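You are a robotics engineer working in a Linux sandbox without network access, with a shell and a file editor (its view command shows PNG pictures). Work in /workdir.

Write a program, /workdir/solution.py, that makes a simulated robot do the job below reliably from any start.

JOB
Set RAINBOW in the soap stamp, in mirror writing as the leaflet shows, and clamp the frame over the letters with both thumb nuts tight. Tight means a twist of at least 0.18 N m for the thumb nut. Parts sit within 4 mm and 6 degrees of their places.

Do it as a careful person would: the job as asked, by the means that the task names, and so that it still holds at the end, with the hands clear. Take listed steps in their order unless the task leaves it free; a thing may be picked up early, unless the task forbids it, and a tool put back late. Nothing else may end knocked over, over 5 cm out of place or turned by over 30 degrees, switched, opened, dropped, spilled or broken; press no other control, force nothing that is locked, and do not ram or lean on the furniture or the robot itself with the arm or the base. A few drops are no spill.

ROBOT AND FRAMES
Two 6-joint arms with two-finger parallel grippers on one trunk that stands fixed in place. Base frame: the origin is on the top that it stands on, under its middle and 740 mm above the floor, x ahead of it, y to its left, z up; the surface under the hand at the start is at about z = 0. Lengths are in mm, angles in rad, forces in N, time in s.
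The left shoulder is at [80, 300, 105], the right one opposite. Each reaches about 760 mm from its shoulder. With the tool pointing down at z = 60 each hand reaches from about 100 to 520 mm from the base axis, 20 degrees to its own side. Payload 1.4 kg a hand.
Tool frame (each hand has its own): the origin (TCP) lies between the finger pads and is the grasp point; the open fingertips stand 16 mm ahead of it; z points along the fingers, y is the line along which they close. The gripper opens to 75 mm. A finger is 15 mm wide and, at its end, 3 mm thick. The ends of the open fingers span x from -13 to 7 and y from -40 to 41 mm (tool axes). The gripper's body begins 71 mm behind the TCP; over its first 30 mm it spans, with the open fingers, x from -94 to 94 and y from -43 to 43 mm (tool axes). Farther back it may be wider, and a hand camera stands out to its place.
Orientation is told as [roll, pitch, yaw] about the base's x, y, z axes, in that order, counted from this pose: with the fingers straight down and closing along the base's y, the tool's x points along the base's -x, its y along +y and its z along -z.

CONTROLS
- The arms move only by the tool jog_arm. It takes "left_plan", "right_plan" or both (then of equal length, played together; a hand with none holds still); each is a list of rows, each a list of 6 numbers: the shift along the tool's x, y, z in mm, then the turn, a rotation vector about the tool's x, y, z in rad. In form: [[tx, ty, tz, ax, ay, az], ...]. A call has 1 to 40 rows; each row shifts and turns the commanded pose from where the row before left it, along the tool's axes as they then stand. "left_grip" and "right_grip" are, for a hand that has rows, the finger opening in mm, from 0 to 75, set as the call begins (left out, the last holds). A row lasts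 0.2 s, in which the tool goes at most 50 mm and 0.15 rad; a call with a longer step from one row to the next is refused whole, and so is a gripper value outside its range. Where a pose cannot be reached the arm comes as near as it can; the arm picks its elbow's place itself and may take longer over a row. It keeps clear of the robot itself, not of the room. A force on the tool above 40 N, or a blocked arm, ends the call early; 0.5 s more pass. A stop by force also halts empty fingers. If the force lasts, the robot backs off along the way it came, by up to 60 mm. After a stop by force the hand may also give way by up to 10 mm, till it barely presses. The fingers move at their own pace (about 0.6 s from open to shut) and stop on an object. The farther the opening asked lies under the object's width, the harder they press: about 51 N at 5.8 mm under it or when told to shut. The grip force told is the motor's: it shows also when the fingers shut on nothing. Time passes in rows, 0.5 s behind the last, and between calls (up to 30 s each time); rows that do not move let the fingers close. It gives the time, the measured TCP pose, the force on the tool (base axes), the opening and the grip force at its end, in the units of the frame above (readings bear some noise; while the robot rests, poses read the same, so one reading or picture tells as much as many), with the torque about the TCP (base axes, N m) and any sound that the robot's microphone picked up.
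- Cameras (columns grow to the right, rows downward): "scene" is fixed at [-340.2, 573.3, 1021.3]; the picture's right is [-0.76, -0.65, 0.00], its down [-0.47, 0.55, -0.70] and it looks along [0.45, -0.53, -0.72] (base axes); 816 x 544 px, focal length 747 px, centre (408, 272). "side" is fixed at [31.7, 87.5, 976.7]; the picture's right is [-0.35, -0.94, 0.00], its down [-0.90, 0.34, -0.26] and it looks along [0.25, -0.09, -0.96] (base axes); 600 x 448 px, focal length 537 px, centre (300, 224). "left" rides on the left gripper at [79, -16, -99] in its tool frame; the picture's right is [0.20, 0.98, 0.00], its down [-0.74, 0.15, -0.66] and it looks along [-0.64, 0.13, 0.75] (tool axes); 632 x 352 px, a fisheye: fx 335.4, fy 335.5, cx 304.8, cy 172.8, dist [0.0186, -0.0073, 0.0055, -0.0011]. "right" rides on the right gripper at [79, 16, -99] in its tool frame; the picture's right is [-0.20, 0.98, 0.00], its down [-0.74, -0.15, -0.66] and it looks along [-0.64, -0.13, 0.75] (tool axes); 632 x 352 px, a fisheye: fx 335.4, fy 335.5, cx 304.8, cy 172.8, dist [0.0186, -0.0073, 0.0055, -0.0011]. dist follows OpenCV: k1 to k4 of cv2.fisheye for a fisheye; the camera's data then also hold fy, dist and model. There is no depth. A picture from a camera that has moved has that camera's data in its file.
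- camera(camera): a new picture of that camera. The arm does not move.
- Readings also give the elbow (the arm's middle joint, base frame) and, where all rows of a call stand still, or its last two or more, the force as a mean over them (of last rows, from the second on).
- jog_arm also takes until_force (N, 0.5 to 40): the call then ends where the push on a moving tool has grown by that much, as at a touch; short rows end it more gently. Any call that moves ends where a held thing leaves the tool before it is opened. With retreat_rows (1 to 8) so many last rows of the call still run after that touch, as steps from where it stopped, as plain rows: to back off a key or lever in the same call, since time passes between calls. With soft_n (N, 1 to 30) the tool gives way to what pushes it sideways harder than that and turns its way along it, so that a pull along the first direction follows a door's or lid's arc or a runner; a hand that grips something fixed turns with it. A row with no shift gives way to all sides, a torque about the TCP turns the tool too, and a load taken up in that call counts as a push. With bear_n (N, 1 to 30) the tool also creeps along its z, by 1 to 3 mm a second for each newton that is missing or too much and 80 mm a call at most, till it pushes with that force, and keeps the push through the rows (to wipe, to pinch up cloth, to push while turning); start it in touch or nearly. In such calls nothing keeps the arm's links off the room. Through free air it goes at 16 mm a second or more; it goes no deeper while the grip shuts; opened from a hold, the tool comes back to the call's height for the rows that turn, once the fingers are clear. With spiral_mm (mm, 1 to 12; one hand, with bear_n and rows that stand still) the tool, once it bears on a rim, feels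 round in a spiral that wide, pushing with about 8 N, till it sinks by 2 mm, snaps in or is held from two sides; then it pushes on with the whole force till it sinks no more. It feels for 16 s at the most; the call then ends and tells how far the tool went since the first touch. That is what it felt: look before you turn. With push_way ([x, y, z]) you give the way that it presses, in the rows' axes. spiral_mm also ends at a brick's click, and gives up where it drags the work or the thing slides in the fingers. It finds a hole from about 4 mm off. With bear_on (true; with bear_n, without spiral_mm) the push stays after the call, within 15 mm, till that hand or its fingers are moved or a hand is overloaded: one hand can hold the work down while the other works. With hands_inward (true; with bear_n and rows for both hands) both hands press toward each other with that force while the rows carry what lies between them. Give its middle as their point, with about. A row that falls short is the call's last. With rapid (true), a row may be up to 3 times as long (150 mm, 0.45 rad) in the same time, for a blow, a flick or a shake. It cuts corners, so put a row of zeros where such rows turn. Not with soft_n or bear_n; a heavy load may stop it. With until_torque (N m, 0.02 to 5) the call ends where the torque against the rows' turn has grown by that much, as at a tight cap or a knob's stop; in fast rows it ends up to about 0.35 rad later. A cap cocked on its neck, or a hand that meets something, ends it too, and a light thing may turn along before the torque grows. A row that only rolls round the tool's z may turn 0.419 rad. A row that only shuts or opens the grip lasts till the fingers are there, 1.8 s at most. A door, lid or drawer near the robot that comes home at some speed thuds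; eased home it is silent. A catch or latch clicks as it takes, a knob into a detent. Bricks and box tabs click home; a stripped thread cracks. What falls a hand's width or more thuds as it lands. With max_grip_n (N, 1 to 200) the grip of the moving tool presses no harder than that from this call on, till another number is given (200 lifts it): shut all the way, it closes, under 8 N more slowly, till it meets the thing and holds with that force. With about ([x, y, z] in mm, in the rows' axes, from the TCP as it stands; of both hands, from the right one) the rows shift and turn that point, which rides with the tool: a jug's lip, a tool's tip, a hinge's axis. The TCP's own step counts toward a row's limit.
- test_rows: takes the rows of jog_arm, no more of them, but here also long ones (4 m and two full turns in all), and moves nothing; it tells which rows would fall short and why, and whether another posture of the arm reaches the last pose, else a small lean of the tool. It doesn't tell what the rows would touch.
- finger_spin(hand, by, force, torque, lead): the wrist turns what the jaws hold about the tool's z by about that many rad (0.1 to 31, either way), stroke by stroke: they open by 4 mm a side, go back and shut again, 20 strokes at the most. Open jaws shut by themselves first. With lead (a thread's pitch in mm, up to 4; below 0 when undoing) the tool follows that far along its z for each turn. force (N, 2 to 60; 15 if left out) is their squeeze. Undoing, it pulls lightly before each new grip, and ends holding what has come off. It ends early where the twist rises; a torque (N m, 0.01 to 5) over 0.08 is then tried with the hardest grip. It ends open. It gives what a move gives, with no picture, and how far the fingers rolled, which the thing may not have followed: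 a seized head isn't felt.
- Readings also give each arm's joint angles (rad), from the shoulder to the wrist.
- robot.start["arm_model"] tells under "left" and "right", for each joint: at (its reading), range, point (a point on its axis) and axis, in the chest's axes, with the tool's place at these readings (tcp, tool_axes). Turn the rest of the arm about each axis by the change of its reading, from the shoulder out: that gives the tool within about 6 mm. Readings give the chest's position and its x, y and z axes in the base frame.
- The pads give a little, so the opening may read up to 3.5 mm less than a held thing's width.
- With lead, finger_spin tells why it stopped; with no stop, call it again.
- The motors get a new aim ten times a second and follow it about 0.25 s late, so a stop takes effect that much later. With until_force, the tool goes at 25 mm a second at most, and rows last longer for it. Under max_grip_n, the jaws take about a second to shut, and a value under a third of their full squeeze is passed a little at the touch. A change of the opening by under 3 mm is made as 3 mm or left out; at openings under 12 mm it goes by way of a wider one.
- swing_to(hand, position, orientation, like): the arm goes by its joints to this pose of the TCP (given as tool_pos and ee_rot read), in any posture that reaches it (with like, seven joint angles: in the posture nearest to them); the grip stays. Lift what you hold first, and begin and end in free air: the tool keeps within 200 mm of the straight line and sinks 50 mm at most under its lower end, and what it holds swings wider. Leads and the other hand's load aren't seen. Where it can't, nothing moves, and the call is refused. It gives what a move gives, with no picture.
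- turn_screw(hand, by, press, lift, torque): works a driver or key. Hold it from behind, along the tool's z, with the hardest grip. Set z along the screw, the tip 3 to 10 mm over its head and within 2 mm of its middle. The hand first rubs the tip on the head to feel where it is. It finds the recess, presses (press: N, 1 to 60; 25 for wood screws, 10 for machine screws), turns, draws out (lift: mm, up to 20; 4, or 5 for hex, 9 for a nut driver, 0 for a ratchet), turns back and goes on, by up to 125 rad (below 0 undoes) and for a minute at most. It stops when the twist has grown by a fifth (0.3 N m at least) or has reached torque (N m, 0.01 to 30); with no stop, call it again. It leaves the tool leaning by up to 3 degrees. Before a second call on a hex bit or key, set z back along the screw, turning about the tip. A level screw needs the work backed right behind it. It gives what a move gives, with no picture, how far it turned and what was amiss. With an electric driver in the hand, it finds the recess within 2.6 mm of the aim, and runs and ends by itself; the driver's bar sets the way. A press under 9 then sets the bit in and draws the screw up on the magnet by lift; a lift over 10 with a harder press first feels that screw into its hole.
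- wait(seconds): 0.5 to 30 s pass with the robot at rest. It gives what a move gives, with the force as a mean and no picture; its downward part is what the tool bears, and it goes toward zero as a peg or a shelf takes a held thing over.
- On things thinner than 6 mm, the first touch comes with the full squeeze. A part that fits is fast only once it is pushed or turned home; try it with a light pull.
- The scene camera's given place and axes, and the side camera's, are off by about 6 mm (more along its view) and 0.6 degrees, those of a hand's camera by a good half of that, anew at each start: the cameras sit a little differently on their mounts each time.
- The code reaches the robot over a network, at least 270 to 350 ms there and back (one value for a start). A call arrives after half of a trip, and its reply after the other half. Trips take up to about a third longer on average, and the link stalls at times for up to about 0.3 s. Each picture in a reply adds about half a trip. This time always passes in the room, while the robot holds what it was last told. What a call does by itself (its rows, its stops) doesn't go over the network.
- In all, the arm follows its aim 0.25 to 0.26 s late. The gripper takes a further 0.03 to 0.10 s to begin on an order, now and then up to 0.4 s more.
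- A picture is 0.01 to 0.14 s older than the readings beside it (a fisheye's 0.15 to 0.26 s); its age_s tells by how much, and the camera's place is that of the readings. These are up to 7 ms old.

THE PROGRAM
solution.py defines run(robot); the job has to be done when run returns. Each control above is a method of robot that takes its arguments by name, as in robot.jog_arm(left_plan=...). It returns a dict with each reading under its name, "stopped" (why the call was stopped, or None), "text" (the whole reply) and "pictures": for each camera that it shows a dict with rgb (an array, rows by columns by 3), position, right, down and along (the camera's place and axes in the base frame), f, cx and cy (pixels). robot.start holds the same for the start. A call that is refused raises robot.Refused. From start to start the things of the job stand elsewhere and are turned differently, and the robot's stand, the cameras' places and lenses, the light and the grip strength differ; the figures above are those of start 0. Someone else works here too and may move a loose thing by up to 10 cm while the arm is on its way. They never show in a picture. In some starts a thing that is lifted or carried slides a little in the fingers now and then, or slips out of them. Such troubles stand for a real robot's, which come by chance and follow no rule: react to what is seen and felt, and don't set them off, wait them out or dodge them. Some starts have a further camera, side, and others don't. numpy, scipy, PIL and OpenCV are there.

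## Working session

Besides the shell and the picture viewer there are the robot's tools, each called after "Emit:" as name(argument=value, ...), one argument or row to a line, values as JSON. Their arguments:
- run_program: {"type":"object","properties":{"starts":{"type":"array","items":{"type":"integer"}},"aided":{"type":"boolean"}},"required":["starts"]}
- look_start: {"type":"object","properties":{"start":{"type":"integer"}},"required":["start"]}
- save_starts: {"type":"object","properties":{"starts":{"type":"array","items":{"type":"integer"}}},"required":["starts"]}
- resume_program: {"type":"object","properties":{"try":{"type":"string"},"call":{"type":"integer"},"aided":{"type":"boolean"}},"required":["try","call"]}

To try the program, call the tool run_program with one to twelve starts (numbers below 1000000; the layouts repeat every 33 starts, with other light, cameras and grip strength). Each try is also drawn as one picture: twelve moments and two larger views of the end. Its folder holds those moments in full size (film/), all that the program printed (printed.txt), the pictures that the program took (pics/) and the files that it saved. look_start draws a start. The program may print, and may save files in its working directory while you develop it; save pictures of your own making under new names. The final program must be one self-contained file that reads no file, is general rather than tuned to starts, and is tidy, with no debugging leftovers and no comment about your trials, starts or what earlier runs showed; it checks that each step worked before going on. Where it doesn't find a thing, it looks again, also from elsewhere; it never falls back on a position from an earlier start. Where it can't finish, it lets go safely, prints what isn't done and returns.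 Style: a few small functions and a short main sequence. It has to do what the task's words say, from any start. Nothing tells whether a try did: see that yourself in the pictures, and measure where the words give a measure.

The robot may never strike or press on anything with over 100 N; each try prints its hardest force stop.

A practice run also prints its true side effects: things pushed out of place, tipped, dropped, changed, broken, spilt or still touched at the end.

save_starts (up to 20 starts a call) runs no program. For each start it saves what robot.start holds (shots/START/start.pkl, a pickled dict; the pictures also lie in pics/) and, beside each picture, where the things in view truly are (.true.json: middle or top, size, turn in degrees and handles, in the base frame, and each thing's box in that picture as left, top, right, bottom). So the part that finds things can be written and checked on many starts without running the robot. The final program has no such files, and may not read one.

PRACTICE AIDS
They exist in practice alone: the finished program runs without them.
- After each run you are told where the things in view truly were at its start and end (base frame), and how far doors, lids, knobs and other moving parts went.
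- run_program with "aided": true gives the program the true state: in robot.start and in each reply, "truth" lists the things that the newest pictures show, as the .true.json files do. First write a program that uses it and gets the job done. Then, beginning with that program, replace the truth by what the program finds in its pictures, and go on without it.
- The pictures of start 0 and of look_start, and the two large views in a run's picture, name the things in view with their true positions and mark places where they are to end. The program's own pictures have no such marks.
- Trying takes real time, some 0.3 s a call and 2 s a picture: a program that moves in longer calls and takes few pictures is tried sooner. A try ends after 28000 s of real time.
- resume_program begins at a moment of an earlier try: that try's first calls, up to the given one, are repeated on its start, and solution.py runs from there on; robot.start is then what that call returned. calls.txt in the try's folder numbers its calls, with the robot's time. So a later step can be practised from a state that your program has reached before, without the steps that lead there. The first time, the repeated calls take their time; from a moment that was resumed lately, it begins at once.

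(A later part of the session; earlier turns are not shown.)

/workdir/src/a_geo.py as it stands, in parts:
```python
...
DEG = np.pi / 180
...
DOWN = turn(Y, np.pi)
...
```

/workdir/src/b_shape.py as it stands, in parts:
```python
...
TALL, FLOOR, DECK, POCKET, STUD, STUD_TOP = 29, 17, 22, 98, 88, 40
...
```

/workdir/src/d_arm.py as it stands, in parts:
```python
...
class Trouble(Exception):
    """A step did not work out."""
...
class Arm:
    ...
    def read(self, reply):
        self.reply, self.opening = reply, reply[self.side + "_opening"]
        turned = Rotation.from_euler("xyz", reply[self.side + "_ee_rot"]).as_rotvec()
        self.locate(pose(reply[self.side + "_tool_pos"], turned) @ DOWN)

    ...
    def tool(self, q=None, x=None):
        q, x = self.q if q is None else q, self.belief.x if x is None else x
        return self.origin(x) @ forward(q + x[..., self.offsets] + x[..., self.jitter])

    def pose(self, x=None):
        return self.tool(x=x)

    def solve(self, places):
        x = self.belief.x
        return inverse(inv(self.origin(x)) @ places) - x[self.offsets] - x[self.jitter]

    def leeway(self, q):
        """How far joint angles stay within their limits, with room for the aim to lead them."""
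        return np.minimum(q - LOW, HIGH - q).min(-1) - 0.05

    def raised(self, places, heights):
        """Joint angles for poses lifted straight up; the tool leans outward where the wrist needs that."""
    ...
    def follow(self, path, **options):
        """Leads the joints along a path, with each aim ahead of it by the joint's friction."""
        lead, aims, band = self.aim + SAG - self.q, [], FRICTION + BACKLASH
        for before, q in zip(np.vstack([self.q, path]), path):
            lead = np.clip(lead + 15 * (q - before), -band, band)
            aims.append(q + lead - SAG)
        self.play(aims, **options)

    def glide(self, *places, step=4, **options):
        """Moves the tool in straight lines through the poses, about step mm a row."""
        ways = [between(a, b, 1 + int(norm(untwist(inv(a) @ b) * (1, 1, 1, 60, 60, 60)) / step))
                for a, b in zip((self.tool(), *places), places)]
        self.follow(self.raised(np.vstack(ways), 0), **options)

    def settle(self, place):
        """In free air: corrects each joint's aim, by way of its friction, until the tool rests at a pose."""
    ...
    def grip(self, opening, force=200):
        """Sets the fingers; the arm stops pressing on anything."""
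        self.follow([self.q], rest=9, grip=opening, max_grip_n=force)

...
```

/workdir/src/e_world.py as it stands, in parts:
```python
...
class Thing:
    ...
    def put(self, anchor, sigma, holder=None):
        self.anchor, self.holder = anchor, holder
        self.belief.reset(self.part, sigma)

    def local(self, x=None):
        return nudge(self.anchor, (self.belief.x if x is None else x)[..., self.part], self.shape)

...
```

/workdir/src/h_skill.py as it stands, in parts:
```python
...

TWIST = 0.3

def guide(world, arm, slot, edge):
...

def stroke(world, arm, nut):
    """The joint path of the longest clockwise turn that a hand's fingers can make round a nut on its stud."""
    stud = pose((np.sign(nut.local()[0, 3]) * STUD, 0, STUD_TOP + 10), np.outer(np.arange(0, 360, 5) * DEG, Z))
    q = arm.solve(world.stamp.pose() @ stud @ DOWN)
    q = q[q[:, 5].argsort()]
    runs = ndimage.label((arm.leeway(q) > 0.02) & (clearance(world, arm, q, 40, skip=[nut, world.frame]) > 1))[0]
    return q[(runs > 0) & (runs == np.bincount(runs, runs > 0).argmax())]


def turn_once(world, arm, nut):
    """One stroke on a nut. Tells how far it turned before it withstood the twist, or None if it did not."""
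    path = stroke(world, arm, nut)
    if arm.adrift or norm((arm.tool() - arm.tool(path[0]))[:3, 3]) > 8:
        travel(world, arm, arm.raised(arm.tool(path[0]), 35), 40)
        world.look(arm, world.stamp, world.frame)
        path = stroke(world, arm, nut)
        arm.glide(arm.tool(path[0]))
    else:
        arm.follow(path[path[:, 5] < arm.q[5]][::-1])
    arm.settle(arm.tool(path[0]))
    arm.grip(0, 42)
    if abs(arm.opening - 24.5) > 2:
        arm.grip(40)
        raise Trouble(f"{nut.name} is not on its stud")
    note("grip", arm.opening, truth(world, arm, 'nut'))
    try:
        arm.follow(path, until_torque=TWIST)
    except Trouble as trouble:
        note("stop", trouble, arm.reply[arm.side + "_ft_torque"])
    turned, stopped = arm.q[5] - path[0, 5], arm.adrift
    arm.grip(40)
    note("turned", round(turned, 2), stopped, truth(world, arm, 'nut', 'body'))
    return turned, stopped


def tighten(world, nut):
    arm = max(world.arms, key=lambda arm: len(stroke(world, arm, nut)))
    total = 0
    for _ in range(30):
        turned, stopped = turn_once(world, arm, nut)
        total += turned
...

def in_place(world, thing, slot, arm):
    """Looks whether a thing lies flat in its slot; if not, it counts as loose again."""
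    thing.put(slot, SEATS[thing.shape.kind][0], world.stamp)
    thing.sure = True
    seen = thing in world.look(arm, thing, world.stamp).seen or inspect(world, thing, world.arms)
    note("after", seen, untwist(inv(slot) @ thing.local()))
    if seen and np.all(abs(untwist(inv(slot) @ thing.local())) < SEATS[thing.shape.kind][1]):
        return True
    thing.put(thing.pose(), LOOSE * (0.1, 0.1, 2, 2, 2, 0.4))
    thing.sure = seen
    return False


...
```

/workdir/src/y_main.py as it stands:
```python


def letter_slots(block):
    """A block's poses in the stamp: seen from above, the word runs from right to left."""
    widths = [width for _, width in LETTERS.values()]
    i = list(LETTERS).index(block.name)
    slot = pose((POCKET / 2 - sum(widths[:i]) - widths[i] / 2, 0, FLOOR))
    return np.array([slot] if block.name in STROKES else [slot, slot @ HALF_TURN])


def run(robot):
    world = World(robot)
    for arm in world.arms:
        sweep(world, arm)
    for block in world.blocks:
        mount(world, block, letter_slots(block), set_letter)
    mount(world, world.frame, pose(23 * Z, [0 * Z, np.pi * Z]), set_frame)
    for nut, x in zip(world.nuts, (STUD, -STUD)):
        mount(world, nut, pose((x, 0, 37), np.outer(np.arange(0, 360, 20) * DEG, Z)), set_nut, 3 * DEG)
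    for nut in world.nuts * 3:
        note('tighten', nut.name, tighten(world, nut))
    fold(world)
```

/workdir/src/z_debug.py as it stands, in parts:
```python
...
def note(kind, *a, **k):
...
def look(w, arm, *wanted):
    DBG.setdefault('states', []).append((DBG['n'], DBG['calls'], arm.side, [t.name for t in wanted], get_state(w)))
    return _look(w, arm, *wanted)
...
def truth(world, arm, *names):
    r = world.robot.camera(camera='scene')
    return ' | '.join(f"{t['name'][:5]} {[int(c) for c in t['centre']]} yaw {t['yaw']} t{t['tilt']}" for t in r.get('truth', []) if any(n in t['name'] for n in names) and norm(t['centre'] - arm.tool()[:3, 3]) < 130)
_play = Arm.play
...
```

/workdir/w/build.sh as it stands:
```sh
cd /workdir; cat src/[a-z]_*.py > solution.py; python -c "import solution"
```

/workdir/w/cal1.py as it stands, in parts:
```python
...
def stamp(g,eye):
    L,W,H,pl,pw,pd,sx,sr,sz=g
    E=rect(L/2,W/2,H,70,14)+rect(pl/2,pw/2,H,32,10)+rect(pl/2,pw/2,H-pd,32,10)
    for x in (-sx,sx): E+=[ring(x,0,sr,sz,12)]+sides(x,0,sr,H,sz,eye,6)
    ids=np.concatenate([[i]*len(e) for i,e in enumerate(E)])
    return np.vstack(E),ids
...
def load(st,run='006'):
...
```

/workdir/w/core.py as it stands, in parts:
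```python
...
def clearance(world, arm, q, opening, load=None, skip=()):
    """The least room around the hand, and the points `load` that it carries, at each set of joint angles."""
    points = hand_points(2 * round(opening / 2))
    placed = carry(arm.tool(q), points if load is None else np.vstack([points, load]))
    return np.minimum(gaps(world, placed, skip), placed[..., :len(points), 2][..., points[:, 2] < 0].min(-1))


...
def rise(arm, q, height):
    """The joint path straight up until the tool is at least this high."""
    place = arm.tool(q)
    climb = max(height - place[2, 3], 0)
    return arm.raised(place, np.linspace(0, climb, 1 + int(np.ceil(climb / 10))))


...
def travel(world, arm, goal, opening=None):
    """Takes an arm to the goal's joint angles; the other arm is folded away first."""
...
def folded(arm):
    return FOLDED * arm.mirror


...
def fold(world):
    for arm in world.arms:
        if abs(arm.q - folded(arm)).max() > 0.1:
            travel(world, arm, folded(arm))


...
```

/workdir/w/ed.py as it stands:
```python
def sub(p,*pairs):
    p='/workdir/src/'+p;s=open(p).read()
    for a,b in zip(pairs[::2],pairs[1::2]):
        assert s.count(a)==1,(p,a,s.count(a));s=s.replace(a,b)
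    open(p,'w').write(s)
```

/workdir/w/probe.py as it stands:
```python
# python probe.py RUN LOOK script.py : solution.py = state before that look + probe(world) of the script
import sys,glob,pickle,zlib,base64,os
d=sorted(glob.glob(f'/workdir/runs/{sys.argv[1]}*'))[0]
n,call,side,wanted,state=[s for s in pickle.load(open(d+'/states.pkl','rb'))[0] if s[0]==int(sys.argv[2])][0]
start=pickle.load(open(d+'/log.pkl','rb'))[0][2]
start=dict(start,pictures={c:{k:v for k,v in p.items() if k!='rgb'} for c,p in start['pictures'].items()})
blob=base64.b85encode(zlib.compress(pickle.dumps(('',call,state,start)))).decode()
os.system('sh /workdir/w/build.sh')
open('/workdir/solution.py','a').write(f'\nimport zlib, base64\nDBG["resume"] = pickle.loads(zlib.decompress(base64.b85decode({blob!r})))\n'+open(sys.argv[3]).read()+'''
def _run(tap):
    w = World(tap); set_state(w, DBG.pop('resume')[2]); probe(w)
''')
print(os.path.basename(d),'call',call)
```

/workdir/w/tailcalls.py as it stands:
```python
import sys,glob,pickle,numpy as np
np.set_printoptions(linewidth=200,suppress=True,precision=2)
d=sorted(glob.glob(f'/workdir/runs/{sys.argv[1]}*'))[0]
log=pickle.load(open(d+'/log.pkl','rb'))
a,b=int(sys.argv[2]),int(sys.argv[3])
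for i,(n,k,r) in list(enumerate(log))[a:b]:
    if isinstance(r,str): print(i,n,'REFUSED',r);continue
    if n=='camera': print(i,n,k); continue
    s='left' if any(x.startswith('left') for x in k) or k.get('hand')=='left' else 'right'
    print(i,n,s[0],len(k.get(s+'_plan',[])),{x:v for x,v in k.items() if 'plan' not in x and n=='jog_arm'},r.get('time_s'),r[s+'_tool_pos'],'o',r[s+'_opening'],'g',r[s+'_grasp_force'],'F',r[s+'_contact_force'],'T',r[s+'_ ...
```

```bash
cd /workdir/w; cat > e1.py <<'E'
import re
p='/workdir/src/h_skill.py'; s=open(p).read()
a=s.index('def stroke('); b=s.index('def in_place(')
s=s[:a]+'''def stroke(world, arm, nut):
    """The joint path of the longest clockwise turn that a hand's fingers can make round a nut on its stud."""
    stud = pose((np.sign(nut.local()[0, 3]) * STUD, 0, STUD_TOP + 11), np.outer(np.arange(0, 360, 4) * DEG, Z))
    q = arm.solve(world.stamp.pose() @ stud @ DOWN)
    q = q[q[:, 5].argsort()]
    runs = ndimage.label((arm.leeway(q) > 0.02) & (clearance(world, arm, q, 40, skip=[nut, world.frame]) > 1))[0]
    return q[(runs > 0) & (runs == np.bincount(runs, runs > 0).argmax())]


def turn_nut(world, nut):
    """One stroke on a nut. Tells whether the nut withstood the twist almost from the start."""
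    arm = max(world.arms, key=lambda arm: len(stroke(world, arm, nut)) + 10 * abs(arm.q - folded(arm)).max().clip(0, 1))
    travel(world, arm, arm.raised(arm.tool(stroke(world, arm, nut)[0]), 45), 40)
    nut.put(nut.local() @ pose(-nut.local()[1, 3] * Y), (0.3, 0.3, 1, 0.01, 0.01, 0), world.stamp)
    seen = nut in world.look(arm, nut, world.stamp).seen
    path = stroke(world, arm, nut)
    arm.glide(pose(3 * Z) @ arm.tool(path[0]))
    arm.settle(arm.tool(path[0]))
    arm.grip(0, 35)
    note("grip", nut.name, arm.side, seen, nut.local()[:3, 3], arm.opening, arm.reply[arm.side + "_contact_force"], truth(world, arm, 'nut'))
    try:
        if abs(arm.opening - 24.5) > 2:
            raise Trouble(f"the fingers missed {nut.name}")
        arm.follow(path, until_torque=TWIST)
    except Trouble as trouble:
        note("stop", arm.reply[arm.side + "_ft_torque"], arm.opening)
    firm = "torque grew" in str(arm.reply["stopped"]) and arm.q[5] - path[0, 5] < 0.7
    turned = arm.q[5] - path[0, 5]
    arm.grip(40)
    arm.follow(rise(arm, arm.q, 80))
    note("turned", round(turned, 2), firm, truth(world, arm, 'nut', 'frame', 'body'))
    return firm


def tighten(world):
    """Runs both nuts down by turns, so that the frame stays level, until neither gives any more."""
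    firm = 0
    for nut in world.nuts * 20:
        firm = firm + 1 if turn_nut(world, nut) else 0
        if firm == 8:
            return
    raise Trouble("the thumb nuts do not get tight")


'''+s[b:]
s=s.replace('TWIST = 0.3\n','TWIST = 0.21\n\n')
open(p,'w').write(s)
from ed import sub
sub('y_main.py','''    for nut in world.nuts * 3:
        note('tighten', nut.name, tighten(world, nut))
''','''    tighten(world)
''')
sub('z_debug.py','''{[int(c) for c in t['centre']]}''','''{t['centre']}''')
E
python e1.py; cat > p_t.py <<'E'
def probe(world):
    tighten(world); fold(world)
E
cd /workdir; python w/probe.py 028 10 w/p_t.py; sed -n 350,358p runs/028_start0/calls.txt | cut -c1-150
```

```text
028_start0 call 353
350 1157.0 s jog_arm
351 1160.0 s jog_arm
352 1168.8 s jog_arm
353 1170.1 s jog_arm
354 1170.4 s camera
355 1174.6 s jog_arm
356 1176.0 s jog_arm
357 1177.7 s jog_arm
358 1179.2 s jog_arm
```

```bash
cd /workdir/w; python - <<'E'
from ed import sub
sub('h_skill.py','''    nut.put(nut.local() @ pose(-nut.local()[1, 3] * Y), (0.3, 0.3, 1, 0.01, 0.01, 0), world.stamp)
''','''    x, _, z = nut.local()[:3, 3]
    nut.put(pose((np.sign(x) * STUD, 0, z)), (0.3, 0.3, 1, 0.01, 0.01, 0), world.stamp)
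''')
E
cd /workdir; python w/probe.py 028 10 w/p_t.py
```

```text
028_start0 call 353
```

Emit:
resume_program(
  try="028_start0",
  call=353,
  aided=true,
)

```text
start 0: the program crashed; ended at 2941 s after 573 calls; force stops 0; side effects: none; picture: runs/029_start0/film.png
truly, at the start (base frame, mm): red letter block middle [395.0, -165.0, 15.0], turned 26.0 degrees; orange letter block middle [330.0, 1.0, 15.0], turned -125.0 degrees; yellow letter block middle [261.0, 106.0, 15.0], turned 154.0 degrees; green letter block middle [150.0, 113.0, 15.0], turned -136.0 degrees; teal letter block middle [381.0, -101.0, 15.0], turned 165.0 degrees; blue letter block middle [76.0, -103.0, 15.0], turned 0.0 degrees; purple letter block middle [217.0, 20.0, 15.0], turned 8.0 degrees; clamp frame middle [292.0, -329.0, 4.0], turned -5.0 degrees; thumb nut middle [306.0, 121.0, 6.0], turned 64.0 degrees; thumb nut middle [146.0, -212.0, 6.0], turned 5.0 degrees; red soap arch middle [298.0, -442.0, 27.0], turned -86.0 degrees; letter rack middle [315.0, -140.0, 6.0], turned -90.0 degrees; stamp leaflet middle [552.0, -106.0, 133.0], turned -93.0 degrees; soap stamp body middle [217.0, -140.0, 20.0], turned -90.0 degrees; green soap arch middle [213.0, -458.0, 17.0], turned -94.0 degrees; yellow soap arch middle [355.0, -600.0, 20.0], turned -93.0 degrees
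truly, at the end (base frame, mm): red letter block middle [217.0, -180.0, 30.0], turned -90.0 degrees; orange letter block middle [217.0, -167.0, 30.0], turned -91.0 degrees; yellow letter block middle [217.0, -154.0, 30.0], turned 89.0 degrees; green letter block middle [217.0, -142.0, 30.0], turned -91.0 degrees; teal letter block middle [218.0, -129.0, 30.0], turned -91.0 degrees; blue letter block middle [218.0, -115.0, 30.0], turned 89.0 degrees; purple letter block middle [218.0, -99.0, 30.0], turned -91.0 degrees; clamp frame middle [218.0, -140.0, 27.0], turned 89.0 degrees; thumb nut middle [218.0, -52.0, 37.0], turned 19.0 degrees; thumb nut middle [216.0, -228.0, 36.0], turned 160.0 degrees; soap stamp body middle [217.0, -140.0, 20.0], turned -91.0 degrees; letter rack middle [315.0, -140.0, 6.0], turned -90.0 degrees; stamp leaflet middle [552.0, -106.0, 133.0], turned -93.0 degrees; red soap arch middle [298.0, -442.0, 27.0], turned -86.0 degrees; green soap arch middle [213.0, -458.0, 17.0], turned -94.0 degrees
cpu 40
Traceback (most recent call last):
  File "solution.py", line 1385, in run
    try: _run(tap)
         ~~~~^^^^^
  File "solution.py", line 1430, in _run
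    w = World(tap); set_state(w, DBG.pop('resume')[2]); probe(w)
                                                        ~~~~~^^^
  File "solution.py", line 1427, in probe
    tighten(world); fold(world)
    ~~~~~~~^^^^^^^
  File "solution.py", line 1266, in tighten
    raise Trouble("the thumb nuts do not get tight")
<run_path>.Trouble: the thumb nuts do not get tight
```

```bash
cd /workdir; grep -v '^   c' runs/029_start0/dbg.txt | sed 's/thumb//g;s/\.0\b//g' | cut -c1-175
```

```text
#0 c355 look r [ 215. -228.   97.] ['nut 1', 'stamp']: rack .59m.60/.81/.75/2 nut 1 .90m.78/1/.67/1
grip nut 1 right True [88.41  0.73 37.49] 24.1 [0.5, 1.2, -0.6]  [216, -228, 43] yaw 43 t0
turned 3.9 False clamp [216, -141, 27] yaw 90 t0 |  [216, -228, 42] yaw 153 t0 | soap  [216, -140, 20] yaw -90 t0
#1 c369 look r [215. -50.  96.] ['nut 2', 'stamp']: stamp .80m.43/.14/.97/0 nut 2 .88m.79/1/.83/1
grip nut 2 right True [-87.9   -0.03  37.93] 24.1 [-1.4, 0.5, 2.3]  [216, -52, 43] yaw 31 t0
turned 3.91 False clamp [216, -141, 27] yaw 90 t0 |  [216, -52, 42] yaw 154 t0 | soap  [216, -140, 20] yaw -90 t0
#2 c382 look r [ 217. -227.   98.] ['nut 1', 'stamp']: rack .60m.61/.81/.75/2 nut 1 .89m.78/1/.65/0
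grip nut 1 right True [89.03  0.44 37.45] 24.1 [-1.1, 0.6, 3.3]  [216, -228, 42] yaw 153 t0
turned 3.89 False clamp [215, -140, 27] yaw 90 t0 |  [216, -228, 41] yaw -99 t0 | soap  [216, -140, 20] yaw -90 t0
#3 c397 look r [214. -50.  96.] ['nut 2', 'stamp']: nut 2 .83m.76/1/.80/1
grip nut 2 right True [-88.14   0.48  37.92] 24.8 [-0.9, -0.3, 4.9]  [216, -51, 42] yaw 154 t0
turned 3.91 False clamp [216, -140, 27] yaw 91 t0 |  [216, -51, 41] yaw -87 t0 | soap  [216, -139, 20] yaw -90 t0
#4 c410 look r [ 216. -226.   98.] ['nut 1', 'stamp']: rack .58m.59/.80/.76/0 nut 1 .87m.79/1/.70/0
grip nut 1 right True [88.34  0.76 37.4 ] 24.1 [-2.4, 0.2, 0.6]  [216, -227, 41] yaw -99 t0
turned 3.91 False clamp [216, -139, 27] yaw 90 t0 |  [216, -228, 41] yaw 10 t0 | soap  [216, -140, 20] yaw -90 t0
#5 c425 look r [214. -50.  96.] ['nut 2', 'stamp']: nut 2 .84m.77/1/.80/1
grip nut 2 right True [-88.15   0.1   37.89] 24.8 [-1.7, 0, 5.6]  [216, -52, 41] yaw -87 t0
turned 3.9 False clamp [216, -139, 27] yaw 90 t0 |  [216, -52, 41] yaw 35 t0 | soap  [216, -140, 20] yaw -90 t0
#6 c437 look r [ 216. -226.   98.] ['nut 1', 'stamp']: rack .60m.61/.81/.77/2 nut 1 .88m.79/1/.63/0
grip nut 1 right True [88.47  0.7  37.35] 23.8 [0.3, -1.5, -0.1]  [216, -228, 41] yaw 10 t0
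turned 3.91 False clamp [216, -140, 27] yaw 90 t0 |  [216, -227, 40] yaw 118 t0 | soap  [216, -139, 20] yaw -90 t0
#7 c452 look r [214. -50.  96.] ['nut 2', 'stamp']: stamp .84m.48/.18/.93/1 nut 2 .83m.77/1/.81/1
grip nut 2 right True [-87.52   0.84  37.81] 24.1 [2.9, 2.3, 1.7]  [216, -51, 41] yaw 35 t0
turned 3.91 False clamp [216, -139, 27] yaw 90 t0 |  [216, -51, 40] yaw 155 t0 | soap  [216, -139, 20] yaw -90 t0
#8 c465 look r [ 217. -226.   98.] ['nut 1', 'stamp']: rack .60m.61/.80/.77/2 nut 1 .88m.79/1/.55/0
grip nut 1 right True [88.87  0.79 37.26] 24.1 [1.5, 0.7, 2.9]  [216, -227, 40] yaw 118 t0
turned 3.91 False clamp [216, -139, 27] yaw 90 t0 |  [216, -227, 39] yaw -134 t0 | soap  [216, -139, 20] yaw -90 t0
#9 c479 look r [215. -49.  95.] ['nut 2', 'stamp']: stamp .81m.44/.15/.91/1 nut 2 .85m.78/1/.75/0
grip nut 2 right True [-87.45   1.11  37.72] 24.8 [-0.2, -1.4, 0.5]  [216, -51, 40] yaw 154 t0
turned 3.91 False clamp [216, -139, 27] yaw 90 t0 |  [216, -51, 39] yaw -87 t0 | soap  [216, -139, 20] yaw -90 t0
#10 c494 look r [ 215. -225.   98.] ['nut 1', 'stamp']: rack .59m.60/.80/.76/0 nut 1 .90m.80/1/.69/1
grip nut 1 right True [89.44  1.28 37.12] 24.1 [1.3, 0.2, 0.4]  [216, -227, 39] yaw -134 t0
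turned 3.92 False clamp [215, -139, 27] yaw 90 t0 |  [216, -227, 39] yaw -26 t0 | soap  [216, -139, 20] yaw -90 t0
#11 c508 look r [215. -50.  94.] ['nut 2', 'stamp']: stamp .81m.47/.15/.92/0 nut 2 .85m.78/1/.81/1
grip nut 2 right True [-87.27   1.33  37.62] 24.8 [0.4, 2.9, 1.1]  [216, -51, 39] yaw -87 t0
turned 3.91 False clamp [216, -138, 27] yaw 90 t0 |  [216, -51, 39] yaw 36 t0 | soap  [216, -139, 20] yaw -90 t0
#12 c521 look r [ 216. -226.   99.] ['nut 1', 'stamp']: rack .58m.60/.81/.76/2 nut 1 .85m.78/1/.63/1
grip nut 1 right True [89.67  1.65 36.97] 24.1 [-1.4, 0.3, 5.1]  [216, -227, 39] yaw -26 t0
turned 3.91 False clamp [216, -140, 27] yaw 90 t0 |  [216, -227, 38] yaw 79 t0 | soap  [216, -139, 20] yaw -90 t0
#13 c536 look r [215. -49.  94.] ['nut 2', 'stamp']: stamp .80m.44/.14/.92/0 nut 2 .82m.77/1/.76/1
grip nut 2 right True [-87.44   1.65  37.47] 24.1 [-1.9, -4.1, 0]  [216, -51, 39] yaw 36 t0
turned 3.9 False clamp [216, -139, 27] yaw 91 t0 |  [216, -51, 38] yaw 158 t0 | soap  [216, -139, 20] yaw -90 t0
#14 c551 look r [ 215. -225.   98.] ['nut 1', 'stamp']: rack .57m.59/.80/.76/1 nut 1 .88m.79/1/.61/1
grip nut 1 right True [89.77  2.06 36.77] 24.1 [0.1, -2.6, 5.6]  [216, -227, 38] yaw 80 t0
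turned 3.91 False clamp [215, -140, 27] yaw 90 t0 |  [216, -227, 37] yaw -170 t0 | soap  [216, -139, 20] yaw -90 t0
#15 c566 look r [216. -49.  96.] ['nut 2', 'stamp']: stamp .80m.44/.14/.89/0 nut 2 .84m.76/1/.80/1
grip nut 2 right True [-87.41   1.81  37.32] 24.8 [0, 1.3, 0.2]  [216, -51, 38] yaw 158 t0
turned 3.9 False clamp [216, -140, 27] yaw 89 t0 |  [216, -51, 37] yaw -81 t0 | soap  [216, -139, 20] yaw -90 t0
#16 c581 look r [ 216. -226.   99.] ['nut 1', 'stamp']: rack .60m.61/.80/.77/2 nut 1 .89m.81/1/.64/1
grip nut 1 right True [89.94  1.89 36.57] 23.8 [1.2, 0.1, 0.5]  [216, -227, 37] yaw -170 t0
turned 3.9 False clamp [216, -140, 27] yaw 91 t0 |  [216, -227, 36] yaw -61 t0 | soap  [216, -139, 20] yaw -90 t0
#17 c596 look r [215. -49.  95.] ['nut 2', 'stamp']: nut 2 .80m.75/1/.87/1
grip nut 2 right True [-87.38   1.54  37.19] 24.5 [1.8, 2.7, -0.9]  [216, -51, 37] yaw -81 t0
turned 3.88 False clamp [217, -139, 27] yaw 90 t0 |  [216, -51, 37] yaw 49 t0 | soap  [216, -139, 20] yaw -90 t0
#18 c611 look r [ 214. -224.   98.] ['nut 1', 'stamp']: rack .59m.60/.80/.74/1 nut 1 .88m.80/1/.58/3
grip nut 1 right True [90.26  1.96 36.39] 24.1 [-0.3, 0.4, 4.6]  [216, -227, 36] yaw -61 t0
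stop [0, -0.02, 0] 24.1
turned 1.39 False clamp [218, -140, 27] yaw 89 t0 |  [216, -227, 36] yaw -105 t0 | soap  [217, -139, 20] yaw -91 t0
#19 c624 look r [216. -49.  95.] ['nut 2', 'stamp']: stamp .82m.46/.18/.72/0 nut 2 .83m.77/1/.67/3
grip nut 2 right True [-87.26   4.03  36.91] 24.8 [-0.1, -1.5, 0.3]  [218, -52, 37] yaw 49 t0
turned 3.89 False clamp [218, -140, 27] yaw 89 t0 |  [218, -52, 37] yaw 18 t0 | soap  [217, -140, 20] yaw -91 t0
#20 c639 look r [ 216. -226.   97.] ['nut 1', 'stamp']: rack .62m.62/.80/.77/0 nut 1 .85m.78/1/.59/3
grip nut 1 right True [90.77  1.68 36.19] 24.5 [-1.8, -0.9, 4.6]  [217, -227, 36] yaw -104 t0
stop [0.03, 0.03, 0.01] 0
turned 2.52 False clamp [218, -140, 27] yaw 90 t0 |  [216, -227, 36] yaw -105 t0 | soap  [217, -139, 20] yaw -90 t0
#21 c655 look r [214. -53.  95.] ['nut 2', 'stamp']: nut 2 .82m.75/1/.67/1
grip nut 2 right True [-87.77   2.49  36.74] 24.8 [1.5, -0.1, -0.8]  [217, -51, 37] yaw 18 t0
stop [0.14, -0.09, -0.07] 24.1
turned 0.37 True clamp [218, -140, 27] yaw 90 t0 |  [217, -51, 37] yaw 18 t0 | soap  [217, -139, 20] yaw -90 t0
#22 c669 look r [ 218. -227.   98.] ['nut 1', 'stamp']: stamp .81m.42/.14/.77/1 rack .60m.61/.81/.76/0 nut 1 .83m.77/1/.61/1
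grip nut 1 right True [89.55  1.75 36.01] 24.5 [-0.4, -2.8, 0.6]  [216, -227, 36] yaw -105 t0
turned 3.87 False clamp [218, -140, 27] yaw 89 t0 |  [216, -227, 36] yaw 157 t0 | soap  [217, -139, 20] yaw -91 t0
#23 c684 look r [215. -51.  94.] ['nut 2', 'stamp']: nut 2 .84m.77/1/.73/1
grip nut 2 right True [-88.06   2.84  36.54] 24.8 [-1.1, -1.1, 0.6]  [218, -52, 37] yaw 18 t0
stop [-0.11, 0, -0.01] 24.1
turned 2.63 False clamp [218, -140, 27] yaw 89 t0 |  [218, -52, 37] yaw 18 t0 | soap  [217, -140, 20] yaw -91 t0
#24 c700 look r [ 217. -229.   98.] ['nut 1', 'stamp']: rack .58m.60/.81/.77/0 nut 1 .84m.78/1/.59/2
grip nut 1 right True [90.12  1.72 35.83] 24.1 [0.3, 1.2, -0.4]  [216, -227, 36] yaw 157 t0
turned 3.87 False clamp [218, -140, 27] yaw 89 t0 |  [216, -227, 36] yaw 157 t0 | soap  [217, -139, 20] yaw -91 t0
#25 c715 look r [215. -51.  96.] ['nut 2', 'stamp']: stamp .86m.46/.17/.91/1 nut 2 .85m.77/1/.73/1
grip nut 2 right True [-87.38   1.83  36.41] 24.8 [-2, 1.8, 6.5]  [218, -51, 37] yaw 18 t0
stop [-0.12, -0.01, -0.06] 24.1
turned 2.64 False clamp [218, -140, 27] yaw 89 t0 |  [218, -51, 37] yaw 18 t0 | soap  [217, -139, 20] yaw -91 t0
#26 c728 look r [ 217. -228.   98.] ['nut 1', 'stamp']: rack .62m.62/.81/.76/1 nut 1 .85m.78/1/.55/3
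grip nut 1 right True [90.    1.85 35.65] 24.1 [-1.5, -4.5, 0]  [217, -227, 36] yaw 157 t0
stop [-0.01, -0.05, -0.03] 0
turned 2.26 False clamp [218, -140, 27] yaw 90 t0 |  [216, -228, 36] yaw 157 t0 | soap  [217, -140, 20] yaw -90 t0
#27 c743 look r [216. -52.  96.] ['nut 2', 'stamp']: nut 2 .82m.75/1/.69/1
grip nut 2 right True [-87.97   1.36  36.29] 24.8 [-2.4, 0.9, 2]  [217, -52, 37] yaw 18 t0
stop [0, -0.05, -0.1] 24.5
turned 1.55 False clamp [218, -140, 27] yaw 89 t0 |  [218, -52, 37] yaw 17 t0 | soap  [217, -140, 20] yaw -91 t0
#28 c756 look r [ 217. -228.   98.] ['nut 1', 'stamp']: rack .60m.61/.81/.77/0 nut 1 .87m.79/1/.63/1
grip nut 1 right True [89.9   1.39 35.47] 24.1 [0.8, 0, -0.3]  [217, -227, 36] yaw 157 t0
turned 3.87 False clamp [218, -140, 27] yaw 89 t0 |  [216, -227, 36] yaw 157 t0 | soap  [217, -139, 20] yaw -91 t0
#29 c771 look r [216. -52.  94.] ['nut 2', 'stamp']: nut 2 .78m.73/1/.75/1
grip nut 2 right True [-87.87   1.56  36.17] 24.8 [-1.1, 3.9, 0.8]  [218, -51, 37] yaw 17 t0
stop [-0.16, -0.01, -0.08] 24.1
turned 2.64 False clamp [218, -140, 27] yaw 89 t0 |  [218, -51, 37] yaw 17 t0 | soap  [217, -139, 20] yaw -91 t0
#30 c785 look r [ 216. -228.   98.] ['nut 1', 'stamp']: rack .59m.61/.81/.76/0 nut 1 .83m.78/1/.58/1
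grip nut 1 right True [89.53  1.27 35.31] 24.1 [0.9, 2.6, 1.4]  [216, -227, 36] yaw 157 t0
stop [0.14, -0.1, -0.14] 24.5
turned 0.1 True clamp [218, -140, 27] yaw 89 t0 |  [216, -227, 36] yaw 157 t0 | soap  [217, -139, 20] yaw -91 t0
#31 c800 look r [216. -51.  95.] ['nut 2', 'stamp']: nut 2 .87m.77/1/.81/0
grip nut 2 right True [-88.16   1.18  36.06] 24.8 [2, 2.7, 0.7]  [218, -51, 37] yaw 17 t0
stop [-0.13, -0.03, -0.09] 24.1
turned 2.64 False clamp [218, -140, 27] yaw 89 t0 |  [218, -51, 37] yaw 17 t0 | soap  [217, -139, 20] yaw -91 t0
#32 c816 look r [ 217. -229.   98.] ['nut 1', 'stamp']: stamp .85m.45/.17/.85/1 rack .61m.62/.82/.75/1 nut 1 .85m.78/1/.63/1
grip nut 1 right True [89.25  1.49 35.16] 24.1 [-2.4, 1, 5.2]  [216, -227, 36] yaw 157 t0
stop [-0.01, -0.05, -0.03] 0
turned 2.14 False clamp [218, -140, 27] yaw 90 t0 |  [216, -227, 36] yaw 157 t0 | soap  [217, -139, 20] yaw -90 t0
#33 c829 look r [217. -53.  96.] ['nut 2', 'stamp']: nut 2 .83m.76/1/.65/0
grip nut 2 right True [-88.64  -0.2   36.08] 24.8 [-0.1, 0.3, -0.5]  [217, -53, 37] yaw 18 t0
stop [-0.08, 0, -0.02] 24.1
turned 2.63 False clamp [218, -141, 27] yaw 89 t0 |  [218, -53, 37] yaw 18 t0 | soap  [217, -141, 20] yaw -91 t0
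#34 c845 look r [ 218. -229.   98.] ['nut 1', 'stamp']: rack .59m.61/.82/.77/0 nut 1 .87m.80/1/.61/2
grip nut 1 right True [90.08  1.19 35.01] 24.5 [0.5, -1.6, 3.7]  [217, -228, 36] yaw 158 t0
stop [0, 0, -0.02] 0
turned 2.25 False clamp [217, -140, 27] yaw 90 t0 |  [216, -228, 36] yaw 158 t0 | soap  [216, -140, 20] yaw -90 t0
#35 c858 look r [218. -54.  95.] ['nut 2', 'stamp']: stamp .82m.43/.16/.86/4 nut 2 .82m.76/1/.73/1
grip nut 2 right True [-87.25   1.74  35.92] 24.8 [0.9, -1.4, 4.8]  [217, -52, 37] yaw 18 t0
stop [-0.02, -0.02, 0.01] 0
turned 2.72 False clamp [217, -140, 27] yaw 90 t0 |  [216, -52, 37] yaw 19 t0 | soap  [216, -140, 20] yaw -90 t0
#36 c871 look r [ 216. -227.   98.] ['nut 1', 'stamp']: rack .63m.62/.80/.77/0 nut 1 .84m.78/1/.53/1
grip nut 1 right True [89.77  0.85 34.85] 24.5 [-0.2, -0.7, 5.5]  [216, -227, 36] yaw 161 t0
stop [0.04, 0, 0] 0
turned 2.73 False clamp [218, -140, 27] yaw 90 t0 |  [216, -227, 36] yaw 160 t0 | soap  [217, -139, 20] yaw -90 t0
#37 c885 look r [217. -51.  95.] ['nut 2', 'stamp']: nut 2 .84m.76/1/.72/1
grip nut 2 right True [-87.9    2.11  35.78] 24.8 [-0.9, -4.6, -0.5]  [218, -51, 37] yaw 19 t0
stop [0.12, -0.13, -0.14] 24.1
turned 0.32 True clamp [218, -140, 27] yaw 90 t0 |  [218, -51, 37] yaw 19 t0 | soap  [217, -139, 20] yaw -90 t0
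#38 c900 look r [ 217. -228.   98.] ['nut 1', 'stamp']: rack .60m.61/.81/.77/0 nut 1 .87m.79/1/.55/1
grip nut 1 right True [89.67  0.93 34.71] 24.5 [-1.2, -2.9, 0.6]  [216, -227, 36] yaw 160 t0
turned 3.87 False clamp [218, -140, 27] yaw 89 t0 |  [216, -227, 36] yaw 160 t0 | soap  [217, -139, 20] yaw -91 t0
#39 c915 look r [216. -51.  97.] ['nut 2', 'stamp']: nut 2 .83m.77/1/.71/1
grip nut 2 right True [-87.87   1.17  35.7 ] 24.8 [0.3, 0.8, 0.5]  [217, -52, 37] yaw 19 t0
stop [0.16, -0.11, -0.02] 24.1
turned 0.35 True clamp [218, -140, 27] yaw 89 t0 |  [218, -52, 37] yaw 19 t0 | soap  [217, -140, 20] yaw -91 t0
```

```bash
cd /workdir; grep '^   c' runs/029_start0/dbg.txt | cut -c1-100; python w/tailcalls.py 029 612 660 | cut -c1-230 | grep -v camera; ls -la --time-style=full-iso runs/029_start0/ runs/029_start0/dbg | head -22
```

```text
   c617 jog_arm: stopped in row 26 (right hand): the torque grew by the amount asked; the commanded 
   c648 jog_arm: stopped in row 4 (right hand): the held thing left the tool; the commanded pose is 
   c662 jog_arm: stopped in row 9 (right hand): the torque grew by the amount asked; the commanded p
   c693 jog_arm: stopped in row 5 (right hand): the torque grew by the amount asked; the commanded p
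   c721 jog_arm: stopped in row 5 (right hand): the torque grew by the amount asked; the commanded p
   c736 jog_arm: stopped in row 40 (right hand): the held thing left the tool; the commanded pose is
   c749 jog_arm: stopped in row 27 (right hand): the torque grew by the amount asked; the commanded 
   c778 jog_arm: stopped in row 5 (right hand): the torque grew by the amount asked; the commanded p
   c793 jog_arm: stopped in row 5 (right hand): the torque grew by the amount asked; the commanded p
   c809 jog_arm: stopped in row 5 (right hand): the torque grew by the amount asked; the commanded p
   c822 jog_arm: stopped in row 38 (right hand): the held thing left the tool; the commanded pose is
   c838 jog_arm: stopped in row 5 (right hand): the torque grew by the amount asked; the commanded p
   c851 jog_arm: stopped in row 40 (right hand): the held thing left the tool; the commanded pose is
   c864 jog_arm: stopped in row 5 (right hand): the held thing left the tool; the commanded pose is 
   c878 jog_arm: stopped in row 7 (right hand): the held thing left the tool; the commanded pose is 
   c893 jog_arm: stopped in row 9 (right hand): the torque grew by the amount asked; the commanded p
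   c923 jog_arm: stopped in row 10 (right hand): the torque grew by the amount asked; the commanded 
612 jog_arm r 13 {} 2063.3 [216.0, -216.2, 54.0] o 40.2 g 0.0 F [-1.7, 1.0, 1.6] T [-0.07, 0.03, -0.08] q7 -1.957 
613 jog_arm r 3 {} 2064.8 [217.1, -217.8, 53.8] o 40.2 g 0.1 F [-0.8, 3.0, 1.8] T [-0.08, 0.08, -0.08] q7 -1.972 
614 jog_arm r 3 {} 2066.3 [217.1, -218.4, 51.5] o 40.2 g 0.1 F [-1.4, 0.5, 1.5] T [-0.04, 0.0, -0.08] q7 -1.981 
615 jog_arm r 10 {'max_grip_n': 35, 'right_grip': 0.0} 2069.2 [216.8, -218.6, 50.6] o 24.1 g 30.4 F [-0.3, 0.4, 4.6] T [0.07, 0.01, 0.05] q7 -1.979 
617 jog_arm r 40 {'until_torque': 0.21} 2079.5 [218.7, -217.9, 48.2] o 24.1 g 30.7 F [-0.1, 0.7, 0.4] T [0.0, -0.02, 0.0] q7 -0.585 stopped in row 26 (right hand): the torque grew by the amount asked; t
618 jog_arm r 10 {'max_grip_n': 200, 'right_grip': 40.0} 2082.6 [218.9, -218.1, 48.2] o 40.2 g 0.0 F [0.5, 0.5, 0.7] T [0.0, 0.0, -0.06] q7 -0.592 
619 jog_arm r 8 {} 2084.9 [217.7, -220.0, 78.9] o 40.2 g 0.1 F [-0.4, 1.9, -2.6] T [0.01, -0.09, -0.02] q7 -0.599 
621 jog_arm r 5 {} 2087.4 [216.7, -221.2, 93.8] o 40.2 g 0.0 F [-1.9, 1.7, -3.6] T [0.04, -0.09, -0.06] q7 -0.6 
622 swing_to r 0 {} 2088.5 [217.0, -220.0, 93.3] o 40.2 g 0.1 F [-0.2, -1.2, 0.1] T [0.03, -0.03, 0.0] q7 -0.599 
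623 jog_arm r 23 {'right_grip': 40.0} 2093.9 [211.3, -35.2, 96.7] o 40.2 g 0.1 F [-0.5, -2.6, -1.5] T [-0.1, -0.03, -0.06] q7 -1.946 
625 jog_arm r 13 {} 2098.6 [211.5, -37.9, 55.6] o 40.2 g 0.1 F [0.3, -0.6, 2.7] T [-0.06, 0.06, 0.07] q7 -1.934 
626 jog_arm r 3 {} 2100.0 [213.7, -37.4, 53.8] o 40.2 g 0.1 F [-1.6, 1.0, 2.8] T [-0.08, -0.04, -0.03] q7 -1.941 
627 jog_arm r 3 {} 2101.5 [213.4, -38.0, 52.0] o 40.2 g 0.0 F [-0.5, 0.2, 1.2] T [-0.08, -0.05, 0.05] q7 -1.937 
628 jog_arm r 3 {} 2102.9 [213.3, -38.3, 52.3] o 40.2 g 0.0 F [0.2, 5.4, 0.5] T [-0.12, -0.06, 0.02] q7 -1.936 
629 jog_arm r 3 {} 2104.4 [212.1, -40.2, 52.7] o 40.2 g 0.0 F [-0.7, -0.2, -1.9] T [0.07, -0.08, 0.04] q7 -1.937 
630 jog_arm r 10 {'max_grip_n': 35, 'right_grip': 0.0} 2107.2 [211.8, -39.2, 53.2] o 24.8 g 30.4 F [-0.1, -1.5, 0.3] T [0.07, -0.14, 0.13] q7 -1.937 
632 jog_arm r 40 {'until_torque': 0.21} 2116.6 [218.0, -41.5, 49.2] o 24.8 g 31.0 F [1.9, 3.5, 1.8] T [0.08, 0.13, 0.29] q7 0.459 
633 jog_arm r 24 {'until_torque': 0.21} 2123.1 [214.9, -42.7, 50.5] o 24.5 g 28.0 F [3.2, 1.5, 1.4] T [-0.14, 0.16, 0.14] q7 1.955 
634 jog_arm r 10 {'max_grip_n': 200, 'right_grip': 40.0} 2125.9 [215.2, -41.9, 50.7] o 40.2 g 0.0 F [2.9, 2.5, -0.2] T [0.03, 0.04, 0.02] q7 1.963 
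635 jog_arm r 7 {} 2128.1 [214.9, -44.8, 79.2] o 40.2 g 0.0 F [0.0, 0.0, -1.8] T [0.04, -0.01, 0.0] q7 1.96 
637 jog_arm r 40 {'right_grip': 40.0} 2137.8 [212.5, -223.3, 145.5] o 40.2 g 0.0 F [0.4, 2.7, 2.5] T [0.01, -0.12, -0.07] q7 -1.431 
638 jog_arm r 15 {'right_grip': 40.0} 2141.6 [217.1, -216.9, 98.7] o 40.2 g 0.0 F [1.7, 0.8, 1.9] T [-0.07, 0.0, -0.02] q7 -1.972 
640 jog_arm r 13 {} 2146.2 [216.2, -216.8, 53.5] o 40.2 g 0.1 F [0.6, -1.1, 1.9] T [-0.1, -0.02, -0.06] q7 -1.974 
641 jog_arm r 4 {} 2147.8 [218.3, -218.1, 54.6] o 40.2 g 0.0 F [0.6, 2.4, 2.0] T [0.0, 0.1, -0.03] q7 -1.981 
642 jog_arm r 3 {} 2149.3 [217.6, -218.8, 51.4] o 40.2 g 0.1 F [-0.6, -0.5, 2.3] T [-0.02, 0.1, 0.1] q7 -1.979 
643 jog_arm r 3 {} 2150.8 [217.6, -217.3, 53.5] o 40.2 g 0.0 F [4.1, 0.5, 0.3] T [0.01, 0.13, 0.09] q7 -1.969 
644 jog_arm r 3 {} 2152.2 [217.8, -218.8, 51.5] o 40.2 g 0.0 F [-1.4, 0.8, 1.6] T [0.01, 0.08, -0.02] q7 -1.981 
645 jog_arm r 10 {'max_grip_n': 35, 'right_grip': 0.0} 2155.0 [217.7, -219.6, 51.2] o 24.5 g 30.3 F [-1.8, -0.9, 4.6] T [-0.03, 0.11, -0.09] q7 -1.979 
647 jog_arm r 40 {'until_torque': 0.21} 2164.7 [224.5, -224.2, 48.0] o 23.8 g 26.5 F [4.8, 2.8, -0.1] T [0.09, 0.03, 0.26] q7 0.302 
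648 jog_arm r 27 {'until_torque': 0.21} 2166.8 [235.5, -225.8, 49.4] o 0.0 g 0.0 F [-0.4, 0.3, -0.5] T [0.03, 0.03, 0.01] q7 0.539 stopped in row 4 (right hand): the held thing left the tool; the comma
649 jog_arm r 10 {'max_grip_n': 200, 'right_grip': 40.0} 2169.8 [235.5, -225.6, 49.4] o 39.9 g 0.1 F [-0.4, 0.4, 0.6] T [-0.01, -0.03, -0.05] q7 0.538 
650 jog_arm r 7 {} 2172.0 [233.6, -227.2, 79.0] o 39.9 g 0.1 F [0.4, 0.2, -3.1] T [0.0, -0.06, -0.04] q7 0.538 
652 jog_arm r 5 {} 2174.7 [231.3, -228.1, 93.5] o 39.9 g 0.1 F [-1.4, 0.1, -3.2] T [0.0, -0.08, 0.0] q7 0.536 
653 swing_to r 0 {} 2175.7 [231.5, -227.7, 93.3] o 39.9 g 0.0 F [-0.7, -0.4, -1.0] T [0.03, 0.0, 0.0] q7 0.538 
654 jog_arm r 35 {'right_grip': 40.0} 2183.7 [209.6, -40.0, 96.4] o 39.9 g 0.0 F [-0.7, -3.7, -2.0] T [0.03, -0.06, -0.12] q7 -1.939 
656 jog_arm r 13 {} 2188.1 [211.9, -37.6, 55.5] o 39.9 g 0.1 F [-0.4, 0.6, 2.1] T [-0.08, 0.0, 0.04] q7 -1.934 
657 jog_arm r 3 {} 2189.6 [212.1, -37.5, 53.2] o 39.9 g 0.0 F [-0.4, 0.1, 3.0] T [-0.06, -0.02, -0.04] q7 -1.937 
658 jog_arm r 3 {} 2191.1 [214.3, -38.0, 52.4] o 39.9 g 0.1 F [-1.5, -2.2, 0.0] T [-0.06, -0.05, -0.04] q7 -1.937 
659 jog_arm r 3 {} 2192.6 [212.3, -36.4, 53.5] o 39.9 g 0.0 F [0.7, 1.4, -1.7] T [-0.06, -0.02, -0.02] q7 -1.937 
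runs/029_start0/:
total 75052
drwxr-xr-x  5 agent agent     4096 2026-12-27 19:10:25.577135593 +0000 .
drwxr-xr-x 38 agent agent     4096 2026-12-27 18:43:19.473208620 +0000 ..
-rw-r--r--  1 agent agent    18828 1970-01-01 00:00:00.000000000 +0000 calls.txt
drwxr-xr-x  2 agent agent     4096 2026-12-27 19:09:03.193139293 +0000 dbg
-rw-r--r--  1 agent agent    18259 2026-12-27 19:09:20.953138496 +0000 dbg.txt
drwxr-xr-x  2 agent agent     4096 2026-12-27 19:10:25.541135595 +0000 film
-rw-r--r--  1 agent agent  1357170 1970-01-01 00:00:00.000000000 +0000 film.png
-rw-r--r--  1 agent agent        4 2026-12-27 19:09:21.057915558 +0000 letters.pkl
-rw-r--r--  1 agent agent 68292503 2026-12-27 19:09:21.053138491 +0000 log.pkl
drwxr-xr-x  2 agent agent    12288 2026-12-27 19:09:20.906335802 +0000 pics
-rw-r--r--  1 agent agent   338844 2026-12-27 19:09:21.059093425 +0000 plays.pkl
-rw-r--r--  1 agent agent      750 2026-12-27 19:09:21.101138489 +0000 printed.txt
-rw-r--r--  1 agent agent   212060 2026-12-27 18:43:19.477208620 +0000 solution.py
-rw-r--r--  1 agent agent  6562418 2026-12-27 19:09:21.093138489 +0000 states.pkl
-rw-r--r--  1 agent agent     3928 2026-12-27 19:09:21.058254544 +0000 views.pkl

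runs/029_start0/dbg:
total 7648
drwxr-xr-x 2 agent agent   4096 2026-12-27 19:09:03.193139293 +0000 .
drwxr-xr-x 5 agent agent   4096 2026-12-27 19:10:25.577135593 +0000 ..
```

```bash
cd /workdir; for d in runs/006* runs/011* runs/014* runs/016* runs/019*; do echo $d $(stat -c %y $d/solution.py | cut -c12-19) $(stat -c %y $d/dbg.txt | cut -c12-19) $(tail -1 $d/calls.txt); done; grep -n "mount" runs/019*/dbg.txt; python - <<'E'
import pickle
log=pickle.load(open('/workdir/runs/019_start0/log.pkl','rb'))
import collections
t=0;acc=collections.Counter()
for i,(n,k,r) in enumerate(log[1:],1):
    if isinstance(r,str) or 'time_s' not in r: continue
    rows=len(k.get('left_plan',k.get('right_plan',[])))
    dt=r['time_s']-t;t=r['time_s']
    acc['rows']+=rows*.2; acc[n]+=1; acc['over_'+n]+=dt-rows*.2
    if i in(48,100,246,284):print(i,t)
print(t,acc)
E
```

```text
runs/006_start10 14:51:08 124 239.8 s jog_arm
runs/006_start14 14:51:08 124 240.9 s jog_arm
runs/006_start18 14:51:08 124 248.7 s jog_arm
runs/006_start3 14:51:07 124 249.7 s jog_arm
runs/011_start0 15:40:38 54 197.1 s camera
runs/011_start14 15:40:39 54 199.5 s camera
runs/011_start3 15:40:38 54 200.9 s camera
runs/014_start0 16:24:48 121 570.1 s jog_arm
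runs/014_start10 16:24:48 121 567.2 s jog_arm
runs/016_start0 16:32:56 121 477.3 s jog_arm
runs/016_start10 16:32:57 121 474.6 s jog_arm
runs/019_start0 16:46:55 16:58:18 318 1255.0 s jog_arm
23:==== mount R at call 54
35:==== mount A at call 77
47:==== mount I at call 98
59:==== mount N at call 122
76:==== mount B at call 164
99:==== mount O at call 205
111:==== mount W at call 226
123:==== mount frame at call 246
145:==== mount nut 1 at call 284
100 370.4
1255.0 Counter({'rows': 689.8000000000012, 'over_jog_arm': 322.8, 'jog_arm': 237, 'over_finger_spin': 237.0, 'over_swing_to': 5.400000000000043, 'swing_to': 5, 'finger_spin': 4})stat: cannot statx 'runs/006_start10/dbg.txt': No such file or directory
stat: cannot statx 'runs/006_start14/dbg.txt': No such file or directory
stat: cannot statx 'runs/006_start18/dbg.txt': No such file or directory
stat: cannot statx 'runs/006_start3/dbg.txt': No such file or directory
stat: cannot statx 'runs/011_start0/dbg.txt': No such file or directory
stat: cannot statx 'runs/011_start14/dbg.txt': No such file or directory
stat: cannot statx 'runs/011_start3/dbg.txt': No such file or directory
stat: cannot statx 'runs/014_start0/dbg.txt': No such file or directory
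stat: cannot statx 'runs/014_start10/dbg.txt': No such file or directory
stat: cannot statx 'runs/016_start0/dbg.txt': No such file or directory
stat: cannot statx 'runs/016_start10/dbg.txt': No such file or directory
```

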